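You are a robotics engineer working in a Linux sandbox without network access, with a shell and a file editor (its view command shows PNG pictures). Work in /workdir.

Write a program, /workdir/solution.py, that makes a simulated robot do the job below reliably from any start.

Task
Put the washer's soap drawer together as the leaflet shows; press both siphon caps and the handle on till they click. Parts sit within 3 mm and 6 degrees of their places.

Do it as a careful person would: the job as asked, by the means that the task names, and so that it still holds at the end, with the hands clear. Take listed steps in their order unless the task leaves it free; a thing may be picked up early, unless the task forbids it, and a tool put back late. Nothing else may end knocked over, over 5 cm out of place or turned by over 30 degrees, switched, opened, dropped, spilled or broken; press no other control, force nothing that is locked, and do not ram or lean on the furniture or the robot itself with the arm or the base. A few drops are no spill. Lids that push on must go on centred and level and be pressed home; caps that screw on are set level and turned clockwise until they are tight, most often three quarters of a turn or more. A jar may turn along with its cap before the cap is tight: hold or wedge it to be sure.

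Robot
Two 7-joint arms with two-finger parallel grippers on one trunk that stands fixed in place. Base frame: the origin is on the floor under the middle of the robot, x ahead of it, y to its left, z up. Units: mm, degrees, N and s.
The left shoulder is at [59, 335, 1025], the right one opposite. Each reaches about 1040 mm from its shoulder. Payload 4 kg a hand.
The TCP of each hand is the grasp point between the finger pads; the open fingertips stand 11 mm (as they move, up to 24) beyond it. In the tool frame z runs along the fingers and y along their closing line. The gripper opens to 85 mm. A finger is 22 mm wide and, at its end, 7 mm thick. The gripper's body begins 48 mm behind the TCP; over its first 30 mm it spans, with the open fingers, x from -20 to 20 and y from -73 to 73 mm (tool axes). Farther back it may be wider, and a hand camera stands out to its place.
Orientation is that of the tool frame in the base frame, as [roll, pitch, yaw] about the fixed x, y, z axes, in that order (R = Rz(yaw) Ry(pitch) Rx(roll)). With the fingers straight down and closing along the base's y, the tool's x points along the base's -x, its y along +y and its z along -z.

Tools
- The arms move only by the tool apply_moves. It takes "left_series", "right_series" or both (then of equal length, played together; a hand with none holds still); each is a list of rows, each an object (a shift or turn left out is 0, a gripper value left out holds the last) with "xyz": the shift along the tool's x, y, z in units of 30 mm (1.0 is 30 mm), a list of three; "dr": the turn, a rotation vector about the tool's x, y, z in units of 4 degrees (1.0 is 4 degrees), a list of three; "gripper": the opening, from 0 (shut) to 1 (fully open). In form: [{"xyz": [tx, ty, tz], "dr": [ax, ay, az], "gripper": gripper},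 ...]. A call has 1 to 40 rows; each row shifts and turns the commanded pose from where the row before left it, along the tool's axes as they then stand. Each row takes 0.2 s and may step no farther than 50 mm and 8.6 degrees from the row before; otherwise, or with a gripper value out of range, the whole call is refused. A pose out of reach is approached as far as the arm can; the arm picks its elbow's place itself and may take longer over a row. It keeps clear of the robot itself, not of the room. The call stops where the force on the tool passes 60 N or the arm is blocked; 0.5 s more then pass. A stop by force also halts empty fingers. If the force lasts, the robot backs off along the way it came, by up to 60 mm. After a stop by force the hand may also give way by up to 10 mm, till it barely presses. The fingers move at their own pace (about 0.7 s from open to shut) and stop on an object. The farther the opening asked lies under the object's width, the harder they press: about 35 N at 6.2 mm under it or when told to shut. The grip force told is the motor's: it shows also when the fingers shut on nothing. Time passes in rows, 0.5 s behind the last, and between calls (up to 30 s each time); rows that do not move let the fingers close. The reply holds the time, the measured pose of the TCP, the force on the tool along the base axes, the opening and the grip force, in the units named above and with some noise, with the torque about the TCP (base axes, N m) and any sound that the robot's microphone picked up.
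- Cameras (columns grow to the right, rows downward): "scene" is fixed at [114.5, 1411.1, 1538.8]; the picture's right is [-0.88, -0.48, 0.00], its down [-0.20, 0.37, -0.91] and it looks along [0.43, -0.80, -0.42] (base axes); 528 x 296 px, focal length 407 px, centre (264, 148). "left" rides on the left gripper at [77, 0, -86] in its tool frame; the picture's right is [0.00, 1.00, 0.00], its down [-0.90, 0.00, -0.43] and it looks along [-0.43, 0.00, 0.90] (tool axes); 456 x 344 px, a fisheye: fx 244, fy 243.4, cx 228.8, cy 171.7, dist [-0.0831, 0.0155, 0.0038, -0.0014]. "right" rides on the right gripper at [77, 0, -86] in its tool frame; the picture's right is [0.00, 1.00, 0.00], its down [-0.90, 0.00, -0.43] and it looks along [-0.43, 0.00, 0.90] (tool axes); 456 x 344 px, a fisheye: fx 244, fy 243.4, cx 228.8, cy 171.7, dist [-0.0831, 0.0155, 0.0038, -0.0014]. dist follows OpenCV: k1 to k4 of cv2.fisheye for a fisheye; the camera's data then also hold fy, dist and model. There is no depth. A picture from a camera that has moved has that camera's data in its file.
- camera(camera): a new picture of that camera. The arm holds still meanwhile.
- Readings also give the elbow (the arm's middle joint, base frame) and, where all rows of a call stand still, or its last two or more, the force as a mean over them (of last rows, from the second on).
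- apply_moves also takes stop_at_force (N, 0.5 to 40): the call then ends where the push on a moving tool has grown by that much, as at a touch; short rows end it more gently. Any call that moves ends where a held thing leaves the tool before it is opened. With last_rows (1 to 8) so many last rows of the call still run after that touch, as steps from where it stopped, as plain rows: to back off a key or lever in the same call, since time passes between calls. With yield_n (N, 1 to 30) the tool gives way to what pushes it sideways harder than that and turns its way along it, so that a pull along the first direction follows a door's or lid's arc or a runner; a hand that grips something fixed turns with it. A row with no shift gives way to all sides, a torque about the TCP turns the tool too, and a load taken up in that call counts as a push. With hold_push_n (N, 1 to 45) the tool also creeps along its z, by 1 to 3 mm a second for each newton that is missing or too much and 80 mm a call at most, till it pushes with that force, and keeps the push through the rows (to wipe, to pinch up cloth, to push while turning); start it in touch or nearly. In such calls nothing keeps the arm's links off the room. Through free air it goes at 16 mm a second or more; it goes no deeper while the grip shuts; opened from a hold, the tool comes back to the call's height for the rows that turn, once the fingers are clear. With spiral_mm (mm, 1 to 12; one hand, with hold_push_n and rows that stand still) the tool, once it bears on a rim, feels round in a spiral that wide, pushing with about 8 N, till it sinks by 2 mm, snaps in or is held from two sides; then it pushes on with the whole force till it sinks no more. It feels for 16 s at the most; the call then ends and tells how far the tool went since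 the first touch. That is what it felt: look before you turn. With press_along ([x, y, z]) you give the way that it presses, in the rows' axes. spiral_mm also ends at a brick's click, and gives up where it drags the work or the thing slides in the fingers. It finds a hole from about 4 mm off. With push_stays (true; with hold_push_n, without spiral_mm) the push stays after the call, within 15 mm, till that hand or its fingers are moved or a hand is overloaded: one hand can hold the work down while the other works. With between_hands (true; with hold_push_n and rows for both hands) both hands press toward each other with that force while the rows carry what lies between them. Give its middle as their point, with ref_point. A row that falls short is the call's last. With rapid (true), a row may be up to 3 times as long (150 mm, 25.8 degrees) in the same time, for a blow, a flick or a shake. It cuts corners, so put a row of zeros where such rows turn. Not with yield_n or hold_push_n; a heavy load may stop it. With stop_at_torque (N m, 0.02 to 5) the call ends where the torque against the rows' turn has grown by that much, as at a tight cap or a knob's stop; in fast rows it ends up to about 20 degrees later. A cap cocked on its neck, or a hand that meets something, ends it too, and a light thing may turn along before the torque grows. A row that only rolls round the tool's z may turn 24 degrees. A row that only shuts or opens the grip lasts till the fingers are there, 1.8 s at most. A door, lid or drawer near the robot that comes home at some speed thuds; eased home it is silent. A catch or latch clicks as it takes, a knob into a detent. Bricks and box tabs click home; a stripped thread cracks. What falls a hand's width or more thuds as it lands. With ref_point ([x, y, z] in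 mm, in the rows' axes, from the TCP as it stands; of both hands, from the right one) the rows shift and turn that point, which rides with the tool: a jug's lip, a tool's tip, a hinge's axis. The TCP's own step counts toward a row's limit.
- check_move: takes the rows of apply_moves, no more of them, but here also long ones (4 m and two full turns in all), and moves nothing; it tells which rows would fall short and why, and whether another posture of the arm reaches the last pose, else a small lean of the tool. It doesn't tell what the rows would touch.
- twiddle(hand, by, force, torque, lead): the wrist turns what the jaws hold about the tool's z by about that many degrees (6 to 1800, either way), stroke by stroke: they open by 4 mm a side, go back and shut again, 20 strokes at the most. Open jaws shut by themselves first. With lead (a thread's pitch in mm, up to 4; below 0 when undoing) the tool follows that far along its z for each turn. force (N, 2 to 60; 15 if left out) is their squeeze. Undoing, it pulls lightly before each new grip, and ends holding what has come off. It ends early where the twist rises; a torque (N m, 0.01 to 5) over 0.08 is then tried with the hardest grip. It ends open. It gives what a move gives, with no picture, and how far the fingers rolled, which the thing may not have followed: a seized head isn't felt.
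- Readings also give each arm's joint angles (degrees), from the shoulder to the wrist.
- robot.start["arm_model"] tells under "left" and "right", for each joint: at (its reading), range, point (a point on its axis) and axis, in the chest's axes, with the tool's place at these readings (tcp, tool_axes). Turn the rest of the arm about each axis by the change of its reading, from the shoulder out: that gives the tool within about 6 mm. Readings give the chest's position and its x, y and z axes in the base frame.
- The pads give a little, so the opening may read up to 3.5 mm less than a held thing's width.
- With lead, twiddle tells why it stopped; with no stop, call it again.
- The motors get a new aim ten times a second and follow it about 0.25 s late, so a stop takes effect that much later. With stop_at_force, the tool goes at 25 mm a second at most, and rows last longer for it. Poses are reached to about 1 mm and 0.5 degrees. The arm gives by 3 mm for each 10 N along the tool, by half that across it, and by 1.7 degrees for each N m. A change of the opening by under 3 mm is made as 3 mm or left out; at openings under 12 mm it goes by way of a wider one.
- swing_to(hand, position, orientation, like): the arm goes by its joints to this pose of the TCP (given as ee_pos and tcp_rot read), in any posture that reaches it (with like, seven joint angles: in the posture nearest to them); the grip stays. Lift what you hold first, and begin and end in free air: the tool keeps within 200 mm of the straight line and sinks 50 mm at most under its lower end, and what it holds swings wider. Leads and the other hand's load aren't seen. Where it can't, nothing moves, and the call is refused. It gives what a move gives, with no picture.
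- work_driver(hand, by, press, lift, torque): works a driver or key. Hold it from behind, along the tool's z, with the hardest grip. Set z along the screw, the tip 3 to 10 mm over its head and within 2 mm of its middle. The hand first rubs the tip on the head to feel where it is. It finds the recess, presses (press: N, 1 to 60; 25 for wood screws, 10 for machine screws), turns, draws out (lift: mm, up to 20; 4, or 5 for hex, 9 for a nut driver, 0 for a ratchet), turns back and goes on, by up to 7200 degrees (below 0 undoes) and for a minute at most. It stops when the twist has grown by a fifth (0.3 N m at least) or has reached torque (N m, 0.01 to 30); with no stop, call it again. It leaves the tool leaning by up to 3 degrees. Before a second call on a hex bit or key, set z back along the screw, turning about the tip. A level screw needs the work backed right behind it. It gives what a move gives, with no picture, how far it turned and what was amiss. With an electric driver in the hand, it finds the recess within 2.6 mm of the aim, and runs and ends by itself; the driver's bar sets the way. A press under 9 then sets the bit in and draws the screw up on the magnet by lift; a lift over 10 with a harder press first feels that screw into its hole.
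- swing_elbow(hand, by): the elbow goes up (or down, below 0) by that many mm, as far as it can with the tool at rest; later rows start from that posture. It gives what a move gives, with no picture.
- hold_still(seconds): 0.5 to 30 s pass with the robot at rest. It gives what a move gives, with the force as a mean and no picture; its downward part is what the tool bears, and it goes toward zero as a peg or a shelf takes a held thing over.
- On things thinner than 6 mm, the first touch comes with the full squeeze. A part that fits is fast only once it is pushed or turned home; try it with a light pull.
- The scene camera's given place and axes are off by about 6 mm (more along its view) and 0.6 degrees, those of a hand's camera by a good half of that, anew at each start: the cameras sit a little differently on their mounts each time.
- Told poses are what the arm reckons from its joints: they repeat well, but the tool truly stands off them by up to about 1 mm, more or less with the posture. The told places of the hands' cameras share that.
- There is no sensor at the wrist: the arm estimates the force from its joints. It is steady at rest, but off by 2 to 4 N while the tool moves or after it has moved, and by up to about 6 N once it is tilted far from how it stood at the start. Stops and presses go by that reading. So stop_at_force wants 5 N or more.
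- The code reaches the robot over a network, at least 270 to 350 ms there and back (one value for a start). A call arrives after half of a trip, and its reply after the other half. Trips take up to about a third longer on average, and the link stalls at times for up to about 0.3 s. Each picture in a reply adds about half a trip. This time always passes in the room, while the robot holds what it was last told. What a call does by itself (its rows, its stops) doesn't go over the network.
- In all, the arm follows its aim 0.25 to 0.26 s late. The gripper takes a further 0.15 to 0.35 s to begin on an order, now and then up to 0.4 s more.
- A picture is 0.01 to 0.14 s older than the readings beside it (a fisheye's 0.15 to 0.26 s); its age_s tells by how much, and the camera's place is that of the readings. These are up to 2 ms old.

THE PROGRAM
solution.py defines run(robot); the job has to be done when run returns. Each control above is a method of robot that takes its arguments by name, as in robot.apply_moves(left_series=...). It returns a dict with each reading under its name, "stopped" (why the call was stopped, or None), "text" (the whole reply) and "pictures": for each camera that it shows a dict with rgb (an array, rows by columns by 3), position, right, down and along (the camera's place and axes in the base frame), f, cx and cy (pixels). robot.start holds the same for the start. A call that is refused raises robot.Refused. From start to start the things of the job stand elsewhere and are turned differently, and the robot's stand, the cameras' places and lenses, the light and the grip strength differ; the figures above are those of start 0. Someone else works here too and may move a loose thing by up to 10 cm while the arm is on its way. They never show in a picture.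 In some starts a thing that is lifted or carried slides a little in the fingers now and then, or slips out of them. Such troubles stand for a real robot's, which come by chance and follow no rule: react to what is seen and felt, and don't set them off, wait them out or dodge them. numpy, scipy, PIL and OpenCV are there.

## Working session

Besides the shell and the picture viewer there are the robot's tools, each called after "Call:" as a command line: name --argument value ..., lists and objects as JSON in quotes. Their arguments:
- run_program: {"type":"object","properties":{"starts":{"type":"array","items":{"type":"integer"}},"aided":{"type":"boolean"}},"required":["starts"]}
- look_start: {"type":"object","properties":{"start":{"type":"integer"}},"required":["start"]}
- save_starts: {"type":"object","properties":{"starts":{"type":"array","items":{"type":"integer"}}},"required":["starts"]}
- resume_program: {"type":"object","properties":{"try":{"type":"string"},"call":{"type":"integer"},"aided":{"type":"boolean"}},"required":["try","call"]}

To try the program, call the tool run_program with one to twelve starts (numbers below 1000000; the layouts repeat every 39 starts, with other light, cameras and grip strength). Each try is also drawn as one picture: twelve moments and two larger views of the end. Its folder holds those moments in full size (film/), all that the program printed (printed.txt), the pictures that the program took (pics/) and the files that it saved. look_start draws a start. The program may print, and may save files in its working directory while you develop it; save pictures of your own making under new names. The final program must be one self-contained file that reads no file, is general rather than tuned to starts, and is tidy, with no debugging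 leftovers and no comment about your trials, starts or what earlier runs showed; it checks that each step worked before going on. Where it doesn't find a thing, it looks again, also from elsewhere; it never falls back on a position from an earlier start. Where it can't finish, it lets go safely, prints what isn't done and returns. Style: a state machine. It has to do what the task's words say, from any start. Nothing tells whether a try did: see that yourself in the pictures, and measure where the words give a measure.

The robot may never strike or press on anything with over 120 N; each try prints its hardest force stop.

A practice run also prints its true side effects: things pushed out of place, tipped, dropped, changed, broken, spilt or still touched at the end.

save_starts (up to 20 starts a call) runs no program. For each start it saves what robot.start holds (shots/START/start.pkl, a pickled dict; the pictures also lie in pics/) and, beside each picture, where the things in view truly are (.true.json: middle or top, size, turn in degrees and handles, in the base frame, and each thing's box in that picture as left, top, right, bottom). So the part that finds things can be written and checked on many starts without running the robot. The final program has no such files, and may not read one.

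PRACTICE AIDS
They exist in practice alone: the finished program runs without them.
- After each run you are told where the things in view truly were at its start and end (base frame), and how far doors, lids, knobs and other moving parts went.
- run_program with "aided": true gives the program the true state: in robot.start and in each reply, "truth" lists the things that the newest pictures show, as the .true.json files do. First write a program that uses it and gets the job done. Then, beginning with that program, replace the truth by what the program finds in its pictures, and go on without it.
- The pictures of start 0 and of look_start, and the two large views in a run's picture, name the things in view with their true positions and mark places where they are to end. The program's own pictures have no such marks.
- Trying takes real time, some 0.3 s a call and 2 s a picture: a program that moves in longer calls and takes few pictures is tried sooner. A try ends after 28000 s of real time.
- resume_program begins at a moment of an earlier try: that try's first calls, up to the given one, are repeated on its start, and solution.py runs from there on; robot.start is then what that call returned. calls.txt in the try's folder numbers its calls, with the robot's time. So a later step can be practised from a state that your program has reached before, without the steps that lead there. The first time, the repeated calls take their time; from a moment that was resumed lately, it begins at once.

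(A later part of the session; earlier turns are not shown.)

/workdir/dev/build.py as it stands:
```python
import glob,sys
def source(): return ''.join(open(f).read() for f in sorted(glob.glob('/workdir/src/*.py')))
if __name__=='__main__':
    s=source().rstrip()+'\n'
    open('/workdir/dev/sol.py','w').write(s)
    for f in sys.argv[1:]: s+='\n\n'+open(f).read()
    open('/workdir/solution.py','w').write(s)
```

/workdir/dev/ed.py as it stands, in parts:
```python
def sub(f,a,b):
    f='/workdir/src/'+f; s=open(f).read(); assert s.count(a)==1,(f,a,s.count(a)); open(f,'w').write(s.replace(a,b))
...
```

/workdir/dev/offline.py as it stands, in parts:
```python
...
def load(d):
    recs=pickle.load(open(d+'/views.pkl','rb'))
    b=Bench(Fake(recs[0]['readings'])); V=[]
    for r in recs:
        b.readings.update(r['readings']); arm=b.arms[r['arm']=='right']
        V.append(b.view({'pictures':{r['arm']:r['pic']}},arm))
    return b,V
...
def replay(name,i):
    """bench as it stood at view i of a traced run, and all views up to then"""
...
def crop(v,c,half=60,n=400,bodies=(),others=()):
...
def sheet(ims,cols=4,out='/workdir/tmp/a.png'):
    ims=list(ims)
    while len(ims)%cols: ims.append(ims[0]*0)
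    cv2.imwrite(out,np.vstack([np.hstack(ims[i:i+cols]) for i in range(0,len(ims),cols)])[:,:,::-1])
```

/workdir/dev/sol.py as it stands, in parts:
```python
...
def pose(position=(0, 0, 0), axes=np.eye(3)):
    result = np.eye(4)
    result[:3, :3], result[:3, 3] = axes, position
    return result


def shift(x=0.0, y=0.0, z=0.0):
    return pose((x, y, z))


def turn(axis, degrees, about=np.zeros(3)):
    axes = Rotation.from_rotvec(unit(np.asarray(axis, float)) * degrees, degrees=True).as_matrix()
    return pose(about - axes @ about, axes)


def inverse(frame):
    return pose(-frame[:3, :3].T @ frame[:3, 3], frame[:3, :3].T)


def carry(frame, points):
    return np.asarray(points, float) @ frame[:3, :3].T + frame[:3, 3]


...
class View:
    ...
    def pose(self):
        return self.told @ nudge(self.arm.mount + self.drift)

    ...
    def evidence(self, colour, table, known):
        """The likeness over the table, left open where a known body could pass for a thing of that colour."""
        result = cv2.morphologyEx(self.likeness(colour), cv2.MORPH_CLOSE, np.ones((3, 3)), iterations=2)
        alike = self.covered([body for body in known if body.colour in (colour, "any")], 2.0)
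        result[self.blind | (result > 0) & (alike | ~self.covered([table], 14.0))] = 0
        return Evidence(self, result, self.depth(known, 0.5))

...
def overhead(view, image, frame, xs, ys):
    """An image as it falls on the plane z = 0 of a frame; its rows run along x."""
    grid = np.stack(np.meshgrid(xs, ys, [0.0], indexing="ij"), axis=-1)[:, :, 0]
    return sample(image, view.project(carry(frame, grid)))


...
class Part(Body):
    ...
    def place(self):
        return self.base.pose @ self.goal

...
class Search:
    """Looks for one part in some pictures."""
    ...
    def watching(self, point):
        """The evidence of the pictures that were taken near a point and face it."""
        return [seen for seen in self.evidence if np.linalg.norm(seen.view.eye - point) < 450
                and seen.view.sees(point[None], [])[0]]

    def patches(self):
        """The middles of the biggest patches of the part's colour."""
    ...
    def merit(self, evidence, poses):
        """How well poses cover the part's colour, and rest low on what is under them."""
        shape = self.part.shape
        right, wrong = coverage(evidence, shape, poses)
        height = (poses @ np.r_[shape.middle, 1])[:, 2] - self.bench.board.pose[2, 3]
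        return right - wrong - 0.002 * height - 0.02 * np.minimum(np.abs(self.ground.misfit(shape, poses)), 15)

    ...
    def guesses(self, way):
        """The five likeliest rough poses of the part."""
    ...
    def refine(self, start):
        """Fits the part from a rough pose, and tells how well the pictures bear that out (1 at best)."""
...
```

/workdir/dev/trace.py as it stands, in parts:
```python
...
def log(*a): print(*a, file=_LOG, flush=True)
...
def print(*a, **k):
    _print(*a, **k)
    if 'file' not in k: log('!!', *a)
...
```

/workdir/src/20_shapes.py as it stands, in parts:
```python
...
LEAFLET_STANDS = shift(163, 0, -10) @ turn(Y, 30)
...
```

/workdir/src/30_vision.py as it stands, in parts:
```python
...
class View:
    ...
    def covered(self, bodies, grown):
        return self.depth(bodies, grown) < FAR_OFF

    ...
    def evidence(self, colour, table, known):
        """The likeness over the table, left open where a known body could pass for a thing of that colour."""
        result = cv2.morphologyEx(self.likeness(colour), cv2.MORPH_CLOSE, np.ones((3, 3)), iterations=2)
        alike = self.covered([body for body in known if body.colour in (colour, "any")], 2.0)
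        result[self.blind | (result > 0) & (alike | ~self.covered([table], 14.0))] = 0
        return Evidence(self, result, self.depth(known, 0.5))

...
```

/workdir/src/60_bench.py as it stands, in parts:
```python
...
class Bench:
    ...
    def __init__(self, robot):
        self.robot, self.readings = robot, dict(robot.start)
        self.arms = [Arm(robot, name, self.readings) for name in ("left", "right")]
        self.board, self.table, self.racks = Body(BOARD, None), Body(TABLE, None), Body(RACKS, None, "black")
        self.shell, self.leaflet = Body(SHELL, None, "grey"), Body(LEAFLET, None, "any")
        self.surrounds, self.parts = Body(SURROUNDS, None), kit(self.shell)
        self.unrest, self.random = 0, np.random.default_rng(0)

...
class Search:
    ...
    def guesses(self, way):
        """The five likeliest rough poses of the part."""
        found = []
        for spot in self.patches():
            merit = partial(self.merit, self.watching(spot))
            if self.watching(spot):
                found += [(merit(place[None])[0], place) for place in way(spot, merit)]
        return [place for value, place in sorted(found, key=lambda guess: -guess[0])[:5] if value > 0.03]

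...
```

```bash
cd /workdir/dev; grep -n "handle" ../runs/036_start5/log.txt | sed 's/\.0\([],]\)/\1/g' | cut -c1-190 | head -24; sed -n 45,62p ../runs/036_start1/calls.txt | tr '\n' ';'
```

```text
11:  spot handle False None  [0.22, 0.22, 0.17, 0.26, 0.27, 0.37, 0.25, 0.28]  [2, 3, 4, 5]
289:  spot handle False None  [0.17, 0.15, 0.17, 0.21, 0.21, 0.15, 0.32, 0.31]  [78, 79, 80, 81]
290:!! take_stock: the handle is nowhere to be seen
295:  spot handle True [172.6, 408, 10.6] [-0.09, 0.31, -0.95] [0.66, 0.34, 0.29, 0.34, 0.45, 0.61, 0.17, 0.65] [109.6, 259.3, 2.1] [88, 89, 90, 91]
297:== find [handle] t=1202 cpu=195 views=98 call=482
298:  spot handle False [172.6, 408, 10.6]  [0] [109.6, 259.3, 2.1] [98, 99]
299:== look_round [handle] t=1231 cpu=198 views=100 call=488
300:  spot handle False None  [0.21, 0.13, 0.21, 0.17, 0.12, 0.13, 0.19, 0.2]  [98, 99, 100, 101]
301:== choose_part [handle] t=1258 cpu=210 views=103 call=498
302:== search [handle] t=1258 cpu=210 views=103 call=498
303:== take_stock [handle] t=1348 cpu=214 views=113 call=532
304:  spot handle True [260.3, -385, 14.4] [-0.22, 0.42, -0.88] [0.29, 0.68, 0.41, 0.66, 0.61, 0.92, 0.76, 0.29] [197, -533.8, 6] [103, 104, 105, 106]
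305:== choose_part [handle] t=1348 cpu=225 views=113 call=532
306:== find [handle] t=1348 cpu=225 views=113 call=532
307:  spot handle False [260.3, -385, 14.4]  [0] [197, -533.8, 6] [113, 114]
308:== look_round [handle] t=1375 cpu=228 views=115 call=540
309:  spot handle False None  [0.32, 0.29, 0.25, 0, 0, 0.02, 0, 0.02]  [113, 114, 115, 116]
310:== choose_part [handle] t=1395 cpu=243 views=118 call=550
311:== search [handle] t=1395 cpu=243 views=118 call=550
312:== take_stock [handle] t=1508 cpu=248 views=128 call=590
313:  spot handle False None  [0.25, 0.24, 0.2, 0.23, 0.26, 0.17, 0.2, 0.13]  [118, 119, 120, 121]
314:!! take_stock: the handle is nowhere to be seen
315:== recover [handle] t=1508 cpu=261 views=128 call=590
316:== choose_part [handle] t=1508 cpu=261 views=128 call=590
45 129.8 s camera;46 143.2 s apply_moves;47 145.0 s swing_elbow;48 145.4 s check_move;49 151.4 s apply_moves;50 151.7 s camera;51 154.2 s apply_moves;52 155.5 s apply_moves;53 157.7 s apply_moves;54 159.5 s apply_moves;55 161.8 s apply_moves;56 166.2 s apply_moves;57 174.4 s swing_to;58 174.8 s check_move;59 177.4 s apply_moves;60 178.8 s apply_moves;61 181.4 s apply_moves;62 182.8 s check_move;
```

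```bash
cd /workdir/dev; export OMP_NUM_THREADS=1 OPENBLAS_NUM_THREADS=1; cat > e.py <<'E'
from offline import *
b,V=replay('036_start5',12)
h=b.parts[-1]; c=np.array([541,199,758.])
S=Search(b,h,V[2:12])
ims=[]
for v,l,d in S.evidence[3:]:
    if np.linalg.norm(v.eye-c)<450:
        ims.append(crop(v,c,90,300)); w=copy.copy(v); w.rgb=np.repeat((l[...,None]+1)*127,3,2); ims.append(crop(w,c,90,300))
sheet(ims,6)
print([carry(inverse(b.board.pose),p).round() for p in S.patches()])
t=pose(c)@turn(Z,-9)@turn(X,-90)@pose(-h.shape.middle)
for t in (t,t@turn(X,180,h.shape.middle)):
    print(S.merit(S.watching(c),t[None]), S.refine(t), h.middle)
for way in (S.resting,):
    for g in S.guesses(way): print(carry(inverse(b.board.pose)@g,h.shape.middle).round(), S.merit(S.watching(carry(g,h.shape.middle)),g[None]))
E
python3 e.py
```

```text
[array([-155.,  383.,   10.]), array([  85., -385.,   10.]), array([ 33., 147.,  10.]), array([  29., -385.,   10.])]
[-0.22720042] 0.0 [539.36385308 199.61953705 759.93370827]
[0.43468551] 0.7811659192825112 [540.84558497 199.22013294 757.4711012 ]
[-159.  368.   12.] [0.50094017]
[-163.  365.    8.] [0.51378199]
[-150.  373.    8.] [0.53978827]
[-145.  382.   15.] [0.53285674]
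[-150.  375.    6.] [0.53279591]
```

View /workdir/tmp/a.png

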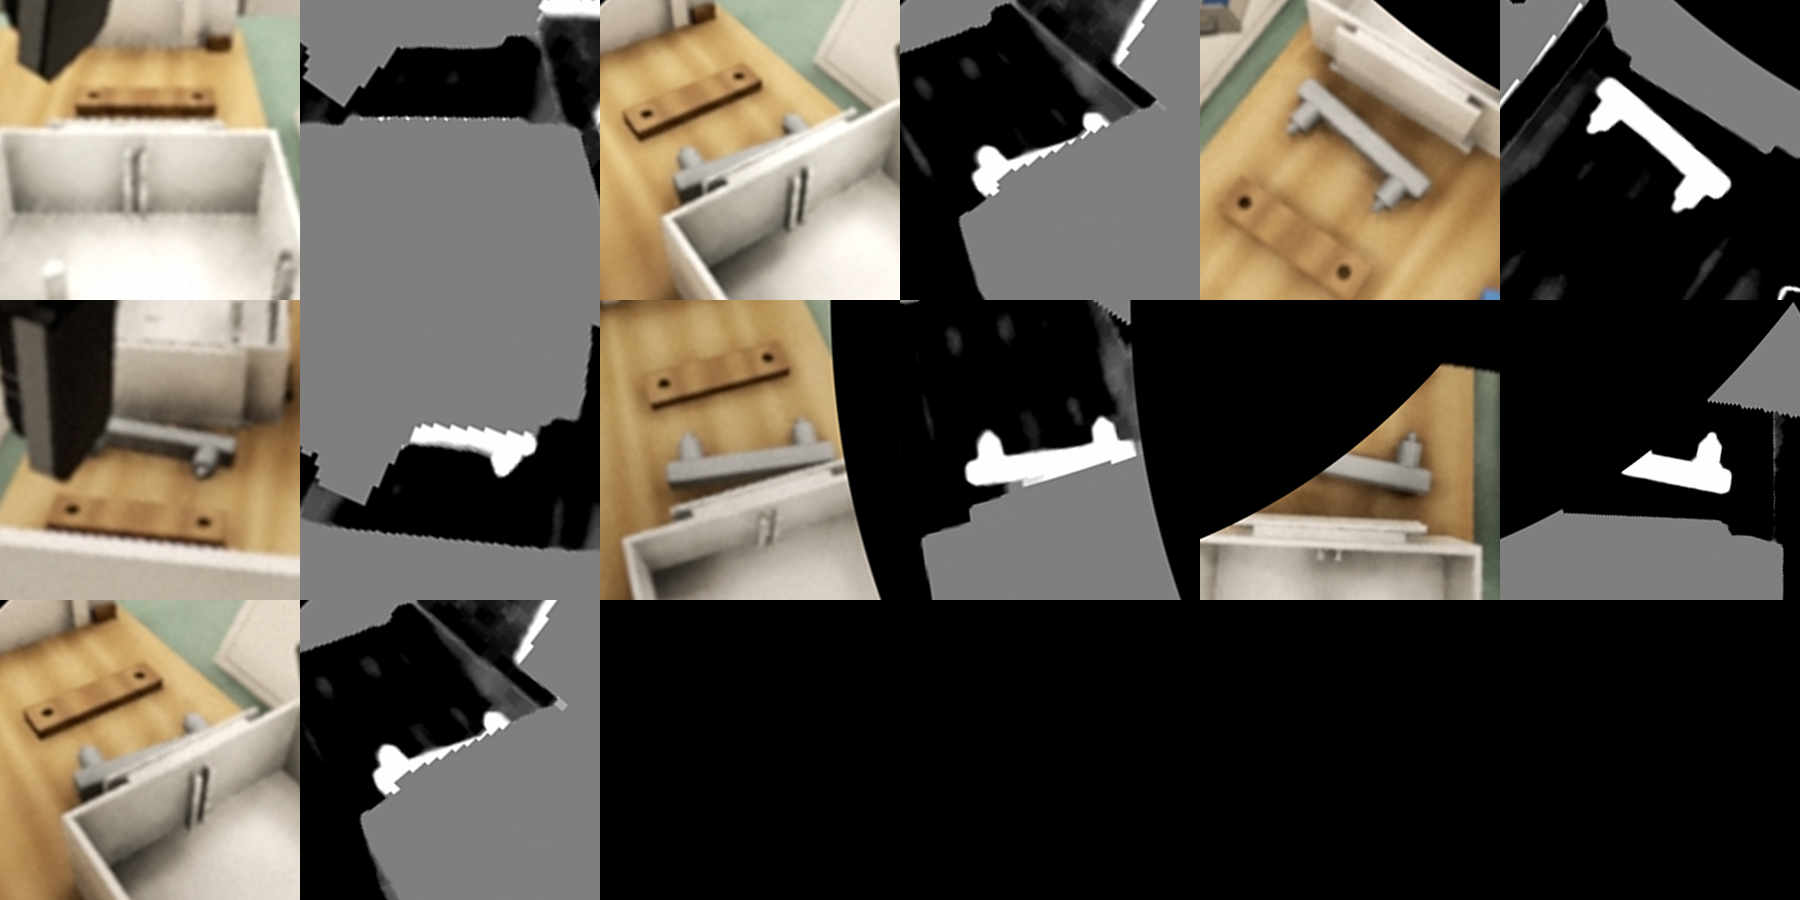

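```bash
cd /workdir/dev; export OMP_NUM_THREADS=1 OPENBLAS_NUM_THREADS=1; cat > e.py <<'E'
from offline import *
ims=[]
for run in ['036_start5','036_start1','036_start4','036_start6','036_start8','036_start9','036_start10','036_start14']:
    b,V=replay(run,12)
    xs,ys=np.arange(-220,330,2.),np.arange(-450,450,2.)
    im=np.zeros((len(xs),len(ys),3),np.uint8)
    for v,sl in ((V[2],slice(0,225)),(V[7],slice(225,450))):
        im[:,sl]=overhead(v,v.rgb,b.board.pose@shift(z=-10),xs,ys).clip(0,255)[:,sl]
    cv2.rectangle(im,(int((-385+450)/2),int((-155+220)/2)),(int((385+450)/2),400),(255,0,255),1)
    ims.append(im[::-1,::-1].copy())
sheet(ims,4)
E
python3 e.py
```

```text
(no output)
```

View /workdir/tmp/a.png

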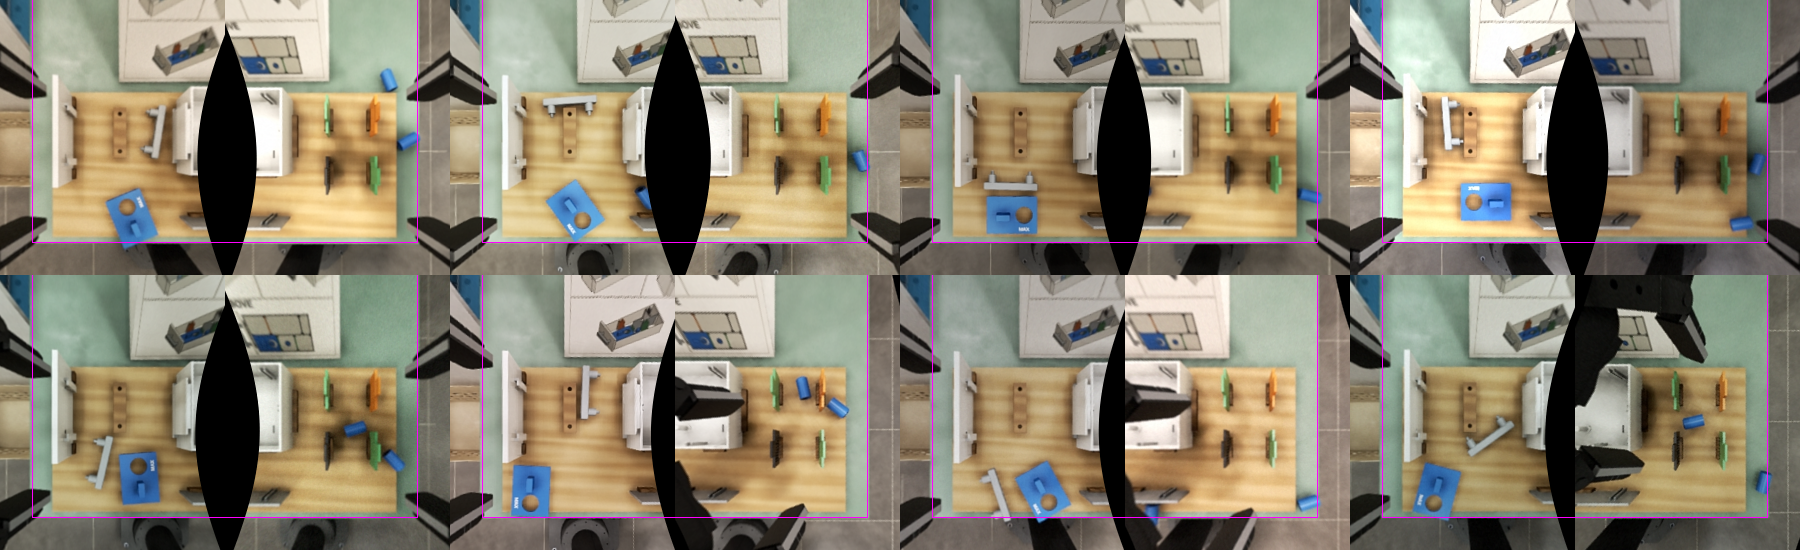

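```bash
cd /workdir/dev; export OMP_NUM_THREADS=1 OPENBLAS_NUM_THREADS=1; cat ed.py; cat > t_handle.py <<'E'
from offline import *
import re
runs=sorted(glob.glob('/workdir/runs/022_*')+glob.glob('/workdir/runs/036_*'))[int(sys.argv[1])::2]
for d in runs:
    run=d.split('/')[-1]; L=open(d+'/log.txt').read()
    Ns=[int(n) for n in re.findall(r'== take_stock .*views=(\d+)',L)]
    Ns=Ns[:1]+[int(n) for n in re.findall(r'== take_stock \[handle.*views=(\d+)',L)][:3]+[int(n) for n in re.findall(r'== take_stock \[front.*views=(\d+)',L)][:1]
    recs=pickle.load(open(d+'/views.pkl','rb'))
    for N in Ns:
        b,V=replay(run,min(N,len(recs)-1)); h=b.parts[-1]; h.pose=None
        T=[t['centre'] for r in recs[N-10:N] for t in r['readings'].get('truth') or [] if 'handle' in t['name']]
        S=Search(b,h,V[N-10:N]); M=[]
        f=S.refine
        def g(s):
            r=f(s); M.append(round(float(r),2)); return r
        S.refine=g; t=time.time(); ok=S.spot()
        print(run,N,ok,carry(inverse(b.board.pose),T[-1]).round() if T else None,(h.middle-T[-1]).round(1) if ok and T else '',M,round(time.time()-t),flush=True)
E
python3 - <<'E'
from ed import *
sub('30_vision.py','''        result[self.blind | (result > 0) & (alike | ~self.covered([table], 14.0))] = 0''','''        on_table = self.covered([table], -7.0 if colour in ("grey", "black") else 14.0)
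        result[self.blind | (result > 0) & (alike | ~on_table)] = 0''')
sub('60_bench.py','''        """The five likeliest rough poses of the part."""
        found = []
        for spot in self.patches():
            merit = partial(self.merit, self.watching(spot))
            if self.watching(spot):
                found += [(merit(place[None])[0], place) for place in way(spot, merit)]
        return [place for value, place in sorted(found, key=lambda guess: -guess[0])[:5] if value > 0.03]''',
'''        """The six likeliest rough poses of the part, of which a patch gives three at the most."""
        found = []
        for spot in filter(self.watching, self.patches()):
            merit = partial(self.merit, self.watching(spot))
            found += heapq.nlargest(3, ((merit(place[None])[0], place) for place in way(spot, merit)), key=lambda guess: guess[0])
        return [place for value, place in heapq.nlargest(6, found, key=lambda guess: guess[0]) if value > 0.03]''')
E
(timeout 570 python3 t_handle.py 0 > ../tmp/h0.txt & timeout 570 python3 t_handle.py 1 > ../tmp/h1.txt; wait); cat ../tmp/h0.txt ../tmp/h1.txt | cut -c1-150
```

```text
def sub(f,a,b):
    f='/workdir/src/'+f; s=open(f).read(); assert s.count(a)==1,(f,a,s.count(a)); open(f,'w').write(s.replace(a,b))
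def between(f,a,b,new):
    """replace from the start of a up to the start of b (b=None: to the end)"""
    f='/workdir/src/'+f; s=open(f).read(); assert s.count(a)==1,(f,a,s.count(a)); i=s.index(a); j=len(s) if b is None else s.index(b,i+1)
    open(f,'w').write(s[:i]+new+s[j:])
022_start0 12 True [ 92. 363.   1.] [ 236.7 -616.3   41.7] [0.0, 0.0, 0.0, 0.28, 0.29, 0.29, 0.51, 0.18, 0.27, 0.32, 0.17, 0.2] 8
022_start0 122 False [ 92. 363.   1.]  [0.0, 0.0, 0.0, 0.26, 0.26, 0.27, 0.22, 0.28, 0.3, 0.17, 0.19, 0.11] 8
022_start12 12 True [ 14. 220.   8.] [0.3 0.9 0. ] [0.27, 0.32, 0.26, 0.85, 0.85, 0.56] 5
022_start12 116 True [ 56. 128.  12.] [ 160.8 -336.    38.4] [0.38, 0.47, 0.41, 0.46, 0.36, 0.39, 0.36, 0.48, 0.39, 0.43, 0.37, 0.4] 14
022_start12 126 False [ 56. 128.  12.]  [0.21, 0.31, 0.21, 0.36, 0.3, 0.36, 0.22, 0.3, 0.27, 0.44, 0.29, 0.37] 13
022_start12 136 True [ 56. 128.  12.] [ 280.3 -364.4   15.6] [0.36, 0.38, 0.44, 0.2, 0.18, 0.2, 0.39, 0.31, 0.26, 0.29, 0.51, 0.15] 9
022_start17 12 True [ 21. 205.  18.] [-0.7  0.3 -0.5] [0.0, 0.0, 0.0, 0.84, 0.84, 0.84] 6
022_start22 12 True [-63.  -8.   8.] [-0.7 -0.1 -0.5] [0.81, 0.52, 0.81, 0.62, 0.31, 0.61] 5
022_start26 12 True [ 78. 215.  17.] [0.7 1.3 0.3] [0.77, 0.77, 0.24, 0.51, 0.74, 0.74] 5
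022_start3 12 True [-99. 344.   7.] [-1.2 -1.   2.9] [0.17, 0.2, 0.86, 0.22, 0.48, 0.19] 4
036_start1 12 True [109. 210.   9.] [ 6.9 -0.  10.1] [0.51, 0.44, 0.54, 0.49, 0.3, 0.54, 0.44, 0.45, 0.43, 0.42, 0.31, 0.28] 10
036_start11 12 True [ 18. 171.   8.] [-0.4  0.8 -0.2] [0.0, 0.0, 0.0, 0.86, 0.86, 0.53] 6
036_start15 12 True [-76. 315.   8.] [ 0.3  0.4 -0.6] [0.73, 0.73, 0.56, 0.56, 0.22, 0.22] 4
036_start18 12 True [-61.  22.   8.] [-0.8 -0.7 -0.3] [0.82, 0.82, 0.25, 0.52, 0.51, 0.51] 6
036_start5 12 True [ 63. 149.   8.] [-0.3  0.2 -0.5] [0.36, 0.0, 0.15, 0.79, 0.79, 0.22] 5
036_start5 113 True [ 63. 149.   8.] [ 0.6  0.1 -0.5] [0.77, 0.55, 0.73, 0.52, 0.3, 0.28] 4
036_start5 128 True [ 63. 149.   8.] [195.2 101.8  98.2] [0.25, 0.24, 0.35, 0.35, 0.25, 0.29, 0.33, 0.29, 0.3, 0.3, 0.49, 0.23] 11
036_start5 138 True [ 63. 149.   8.] [ 0.7 -1.6  0.4] [0.2, 0.36, 0.22, 0.17, 0.32, 0.65, 0.43, 0.25, 0.43, 0.31, 0.34, 0.21] 11
036_start5 88 False [ 63. 149.   8.]  [0.0, 0.0, 0.0, 0.21, 0.22, 0.19, 0.24, 0.18, 0.24, 0.24, 0.25, 0.2] 11
036_start8 12 True [-40. 249.   9.] [ 0.1  1.  -0.5] [0.3, 0.83, 0.3, 0.34, 0.61, 0.83] 6
022_start1 12 True [109. 210.   9.] [-0.   0.3 -1.1] [0.32, 0.36, 0.36, 0.26, 0.28, 0.79] 4
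022_start13 12 True [ 60. 210.  20.] [ 0.9 -1.1  8. ] [0.27, 0.59, 0.6, 0.59, 0.36, 0.49, 0.17, 0.28, 0.15, 0.47, 0.47, 0.47] 14
022_start13 102 True [ 60. 210.  20.] [-0.  -3.3  7. ] [0.7, 0.23, 0.7, 0.7, 0.37, 0.4] 5
022_start13 117 True [ 60. 210.  20.] [-0.  -3.3  7. ] [0.71, 0.71, 0.38, 0.71, 0.35, 0.48] 6
022_start13 132 True [ 60. 210.  20.] [ 0.6 -2.1  7.5] [0.64, 0.63, 0.35, 0.6, 0.35, 0.18, 0.32, 0.28, 0.24, 0.47, 0.49, 0.54] 13
022_start2 12 True [101. 354.   3.] [ 240.3 -144.1   11.7] [0.54, 0.48, 0.48, 0.33, 0.21, 0.32, 0.25, 0.33, 0.27, 0.26, 0.26, 0.28] 9
022_start2 90 True [101. 354.   3.] [ 1.  -1.1  3.2] [0.64, 0.64, 0.61, 0.61, 0.2, 0.55, 0.37, 0.22, 0.2, 0.64, 0.63, 0.6] 9
022_start25 12 True [ 12. 180.  11.] [ 0.4  0.4 -0.2] [0.89, 0.19, 0.18, 0.89, 0.38, 0.56] 5
022_start28 12 True [ 33. 231.  12.] [ 0.4 -0.7 -0.9] [0.74, 0.74, 0.56, 0.47, 0.6, 0.45] 7
022_start28 101 False [ 52. 129.  13.]  [0.34, 0.34, 0.16, 0.1, 0.19, 0.19, 0.33, 0.34, 0.29, 0.2, 0.23, 0.19] 10
022_start28 111 False [ 52. 129.  13.]  [0.0, 0.0, 0.16, 0.23, 0.37, 0.13, 0.25, 0.23, 0.47, 0.21, 0.27, 0.2] 11
022_start28 121 False [ 52. 129.  13.]  [0.32, 0.38, 0.28, 0.27, 0.27, 0.26, 0.27, 0.26, 0.32, 0.16, 0.25, 0.2] 10
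022_start7 12 True [-53. -13.   9.] [ 0.1 -0.3 -0.7] [0.0, 0.0, 0.0, 0.67, 0.69, 0.18, 0.29, 0.18, 0.28, 0.76, 0.21, 0.25] 10
036_start10 12 True [-105.  258.    8.] [-0.7  0.1 -0.2] [0.35, 0.87, 0.26, 0.65, 0.69, 0.41] 3
036_start10 92 True [-105.  258.    8.] [-0.9 -0.3 -0.4] [0.83, 0.65, 0.66, 0.25, 0.23, 0.29] 4
036_start14 12 True [ 11. 177.   8.] [-0.3  0.3 -0.3] [0.0, 0.0, 0.0, 0.83, 0.83, 0.56] 6
036_start16 12 True [-54. 174.   8.] [ 0.2 -0.  -0.1] [0.88, 0.89, 0.46, 0.54, 0.44, 0.53] 6
036_start4 12 True [-30. 228.   8.] [0.5 0.5 0.2] [0.0, 0.74, 0.74, 0.53, 0.3, 0.53] 7
036_start6 12 True [ 78. 243.   8.] [ 0.6 -0.  -0.2] [0.0, 0.0, 0.0, 0.81, 0.8, 0.61] 5
036_start6 85 True [ 78. 243.   8.] [ 1.2 -0.1 -0.2] [0.0, 0.0, 0.0, 0.85, 0.63, 0.64] 5
036_start9 12 True [ 88. 171.   9.] [-0.1  0.3 -0.3] [0.85, 0.86, 0.25, 0.27, 0.21, 0.57] 6
```

```bash
cd /workdir/dev; export OMP_NUM_THREADS=1 OPENBLAS_NUM_THREADS=1; cat > e.py <<'E'
from offline import *
ims=[]
for run,N in [('022_start0',12),('022_start12',116),('022_start28',101),('036_start5',88)]:
    b,V=replay(run,N); h=b.parts[-1]; h.pose=None
    S=Search(b,h,V[N-10:N])
    print(run,[carry(inverse(b.board.pose),p).round().tolist() for p in S.patches()])
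    for k in (0,1,5,6,8):
        v,l,d=S.evidence[k]
        im=v.rgb.copy(); im[l>0.2]=im[l>0.2]*0.5+(127,0,127); im[l==0]*=0.45
        ims.append(cv2.resize(im.astype(np.uint8),None,fx=.85,fy=.85,interpolation=cv2.INTER_AREA))
sheet(ims,5)
E
python3 e.py
```

```text
022_start0 [[297.0, -257.0, 60.0], [249.0, -233.0, 60.0], [297.0, -193.0, 10.0], [297.0, 255.0, 60.0]]
022_start12 [[201.0, -213.0, 10.0], [253.0, -197.0, 10.0], [85.0, 135.0, 10.0], [29.0, 135.0, 10.0]]
022_start28 [[25.0, 135.0, 10.0], [297.0, 199.0, 10.0], [241.0, 199.0, 10.0], [297.0, 255.0, 60.0]]
036_start5 [[33.0, 147.0, 10.0], [217.0, 227.0, 35.0], [297.0, 203.0, 10.0], [297.0, 267.0, 60.0]]
```

View /workdir/tmp/a.png

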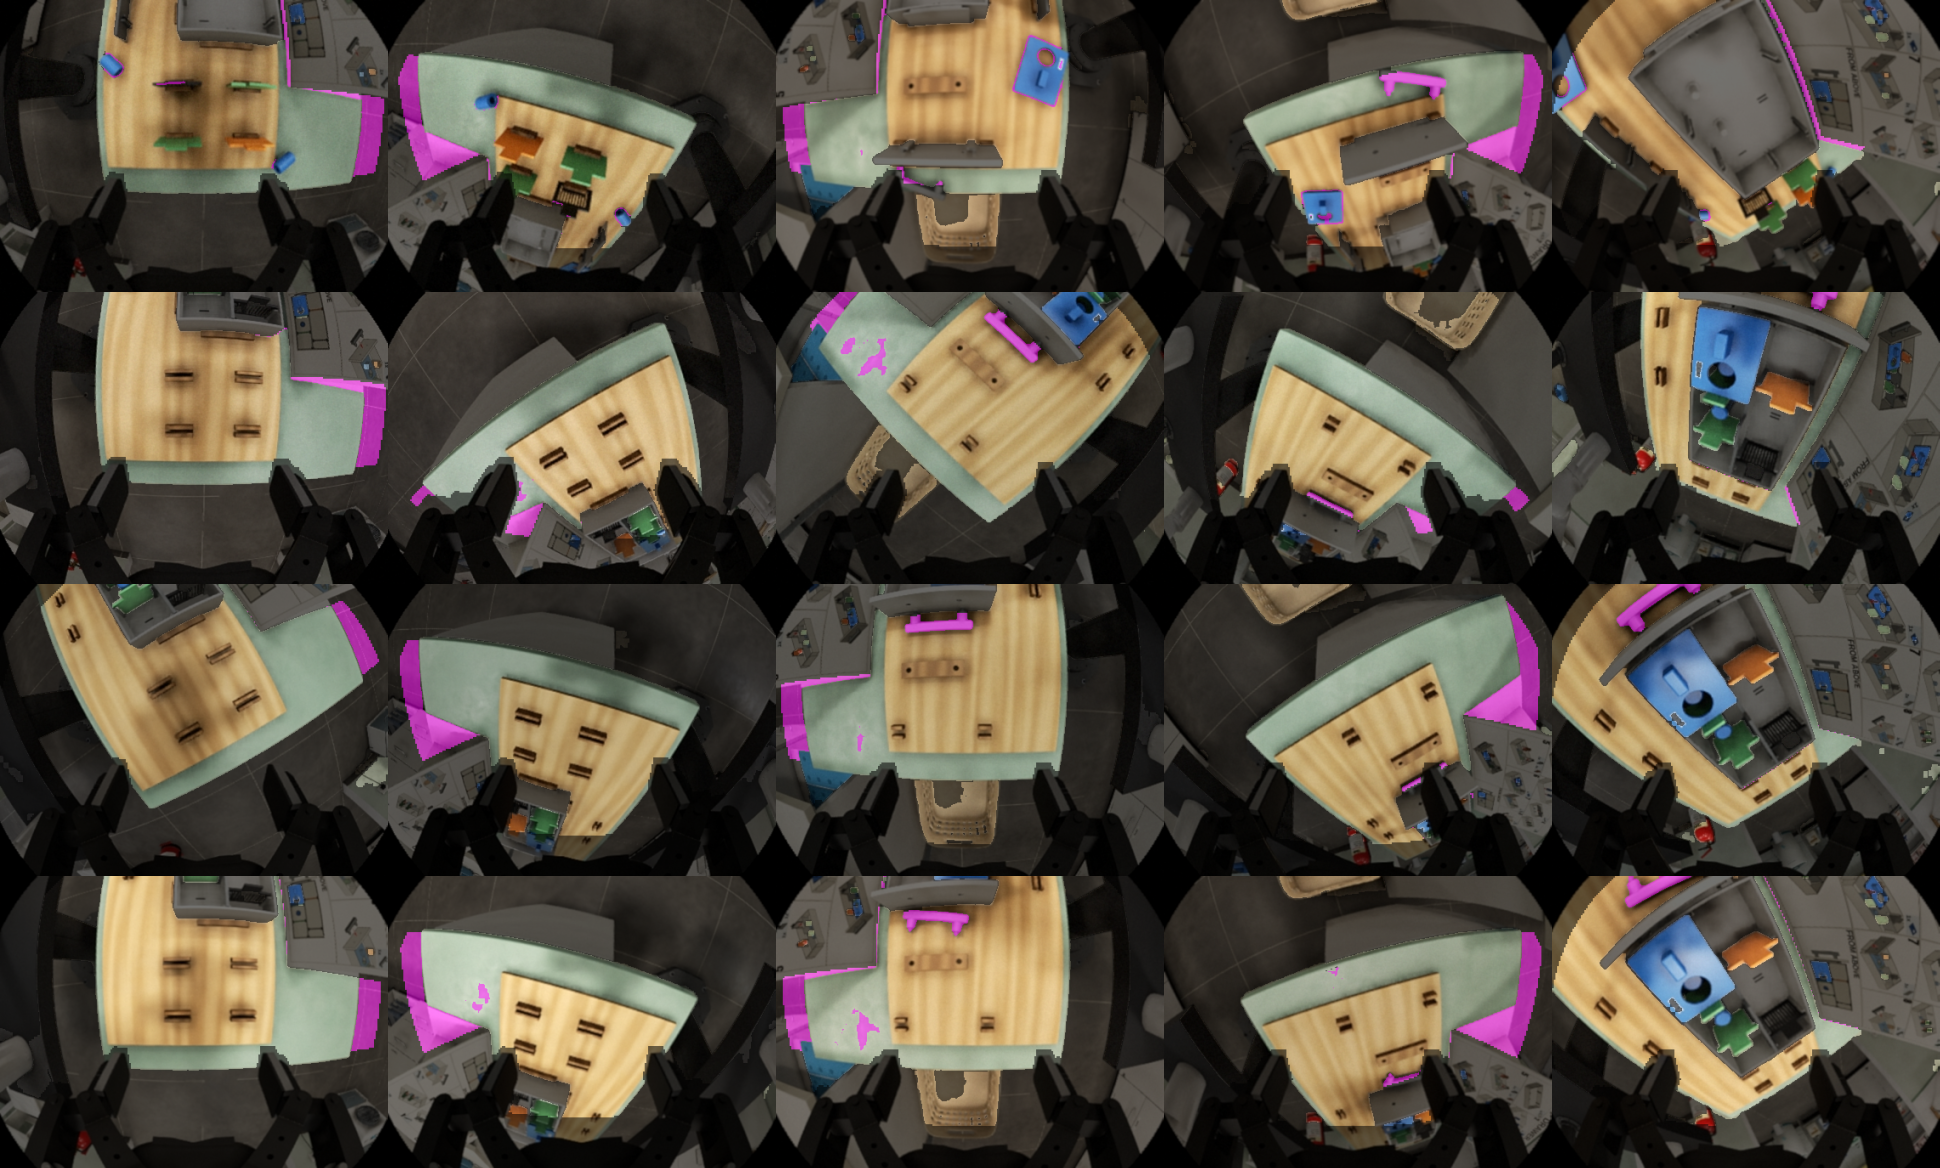

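```bash
cd /workdir/dev; export OMP_NUM_THREADS=1 OPENBLAS_NUM_THREADS=1; sed -n 1,178p ../src/20_shapes.py | grep -v '^\s*$' | sed -n 1,75p; cat > e.py <<'E'
from offline import *
ims=[]
for run,N in [('022_start0',12),('022_start28',101),('036_start5',88),('036_start18',12)]:
    b,V=replay(run,N); 
    xs,ys=np.arange(100,500,1.),np.arange(-420,-120,1.)
    im=overhead(V[N-10],V[N-10].rgb,b.board.pose@shift(z=-10),xs,ys).clip(0,255).astype(np.uint8).copy()
    for x in (150,200,250,300,350,400,450): cv2.line(im,(0,x-100),(20,x-100),(255,0,255),1)
    ims.append(im[::-1].copy())
    v=V[N-9]; f=b.leaflet.pose@inverse(LEAFLET_STANDS)@shift(y=-210)@turn(X,90)
    im=overhead(v,v.rgb,f,np.arange(120,420,1.),np.arange(-60,340,1.)).clip(0,255).astype(np.uint8).transpose(1,0,2).copy()
    for x in (150,200,250,300,350,400): cv2.line(im,(x-120,40),(x-120,50),(255,0,255),1)
    cv2.line(im,(163-120,50),(163-120+152,50+264),(255,0,255),1)
    ims.append(im[::-1].copy())
sheet(ims,4)
E
python3 e.py
```

```text
# ------------------------------------------------------------------ shapes
def spread(low, high, spacing):
    count = max(1, int(round((high - low) / spacing)))
    return low + (np.arange(count) + 0.5) * (high - low) / count, (high - low) / count
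def circle(radius, spacing):
    turns, _ = spread(0, 2 * np.pi, min(spacing / radius, 0.5))
    return np.column_stack([np.cos(turns), np.sin(turns), 0 * turns])
class Shape:
    """Boxes (x0, x1, y0, y1, z0, z1), whose edges may be rounded, rods along z (x, y, z0, z1, radius)
    and the mouths of holes (middle, outward normal, radius)."""
    def __init__(self, boxes=(), rods=(), holes=(), spacing=3.0, rounding=0.0):
        self.boxes = np.sort(np.array(boxes, float).reshape(-1, 3, 2), axis=2)
        self.rods, self.holes, self.spacing, self.rounding = list(rods), list(holes), spacing, rounding
        spans = list(self.boxes) + [[(x - r, x + r), (y - r, y + r), (a, b)] for x, y, a, b, r in rods]
        self.low, self.high = np.min(spans, axis=(0, 2)), np.max(spans, axis=(0, 2))
        self.middle, self.size = (self.low + self.high) / 2, np.linalg.norm(self.high - self.low)
    def distance(self, points):
        """Signed distance of points from the surface."""
        best = np.full(len(points), np.inf)
        overs = [np.maximum(box[:, 0] - points, points - box[:, 1]) for box in self.boxes]
        overs += [np.column_stack([np.hypot(points[:, 0] - x, points[:, 1] - y) - r,
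                                   np.maximum(a - points[:, 2], points[:, 2] - b)])
                  for x, y, a, b, r in self.rods]
        for over in overs:
            best = np.minimum(best, np.linalg.norm(np.maximum(over, 0), axis=1) + np.minimum(over.max(1), 0))
        return best
    def entry(self, eye, rays, grown=0.0):
        """How far each ray from the eye runs before it enters the shape."""
        def slabs(low, high, reciprocal):
            first, second = (low - grown - eye) * reciprocal, (high + grown - eye) * reciprocal
            return np.minimum(first, second), np.maximum(first, second)
        result = np.full(len(rays), np.inf)
        reciprocal = 1 / np.where(np.abs(rays) < 1e-9, 1e-9, rays)
        near, far = slabs(self.low, self.high, reciprocal)
        close = np.flatnonzero((near.max(1) < far.min(1)) & (far.min(1) > 0))
        rays, reciprocal, best = rays[close], reciprocal[close], result[close]
        spans = []
        for box in self.boxes:
            near, far = slabs(box[:, 0] + 0.45 * self.rounding, box[:, 1] - 0.45 * self.rounding, reciprocal)
            spans.append((near.max(1), far.min(1)))
        for x, y, a, b, r in self.rods:
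            near, far = slabs(np.full(3, a), np.full(3, b), reciprocal)
            start, square = eye[:2] - (x, y), (rays[:, :2] ** 2).sum(1) + 1e-12
            mid = -(rays[:, :2] @ start) / square
            half = np.sqrt(np.maximum(mid ** 2 - (start @ start - (r + grown) ** 2) / square, 0))
            spans.append((np.maximum(near[:, 2], mid - half), np.minimum(far[:, 2], mid + half)))
        for near, far in spans:
            best = np.where((near < far) & (near > 0), np.minimum(best, near), best)
        result[close] = best
        return result
    @cached_property
    def skin(self):
        """Points on the surface, and their normals scaled by the area each stands for."""
        points, normals = [], []
        for box, axis, side in itertools.product(self.boxes, range(3), (0, 1)):
            lines = [([box[k, side]], 1.0) if k == axis else spread(*box[k], self.spacing) for k in range(3)]
            points.append(np.array(list(itertools.product(*[line for line, _ in lines]))))
            area = np.prod([step for _, step in lines])
            normals.append(np.tile(np.eye(3)[axis] * (2 * side - 1) * area, (len(points[-1]), 1)))
        for x, y, a, b, r in self.rods:
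            heights, step = spread(a, b, self.spacing)
            ring = circle(r, self.spacing)
            points += [ring * r + (x, y, z) for z in heights]
            normals += [ring * 2 * np.pi * r / len(ring) * step] * len(heights)
            radii, step = spread(0, r, self.spacing)
            for radius, (z, sign) in itertools.product(radii, ((a, -1), (b, 1))):
                ring = circle(radius, self.spacing)
                points.append(ring * radius + (x, y, z))
                normals.append(np.tile(Z * sign * 2 * np.pi * radius / len(ring) * step, (len(ring), 1)))
        points, normals = np.vstack(points), np.vstack(normals)
        keep = self.distance(points + 0.1 * unit(normals)) > 0.05
        return points[keep], normals[keep]
    @cached_property
    def creases(self):
        """Points on the outer edges, with the normals of the faces that meet there and the edge's radius."""
```

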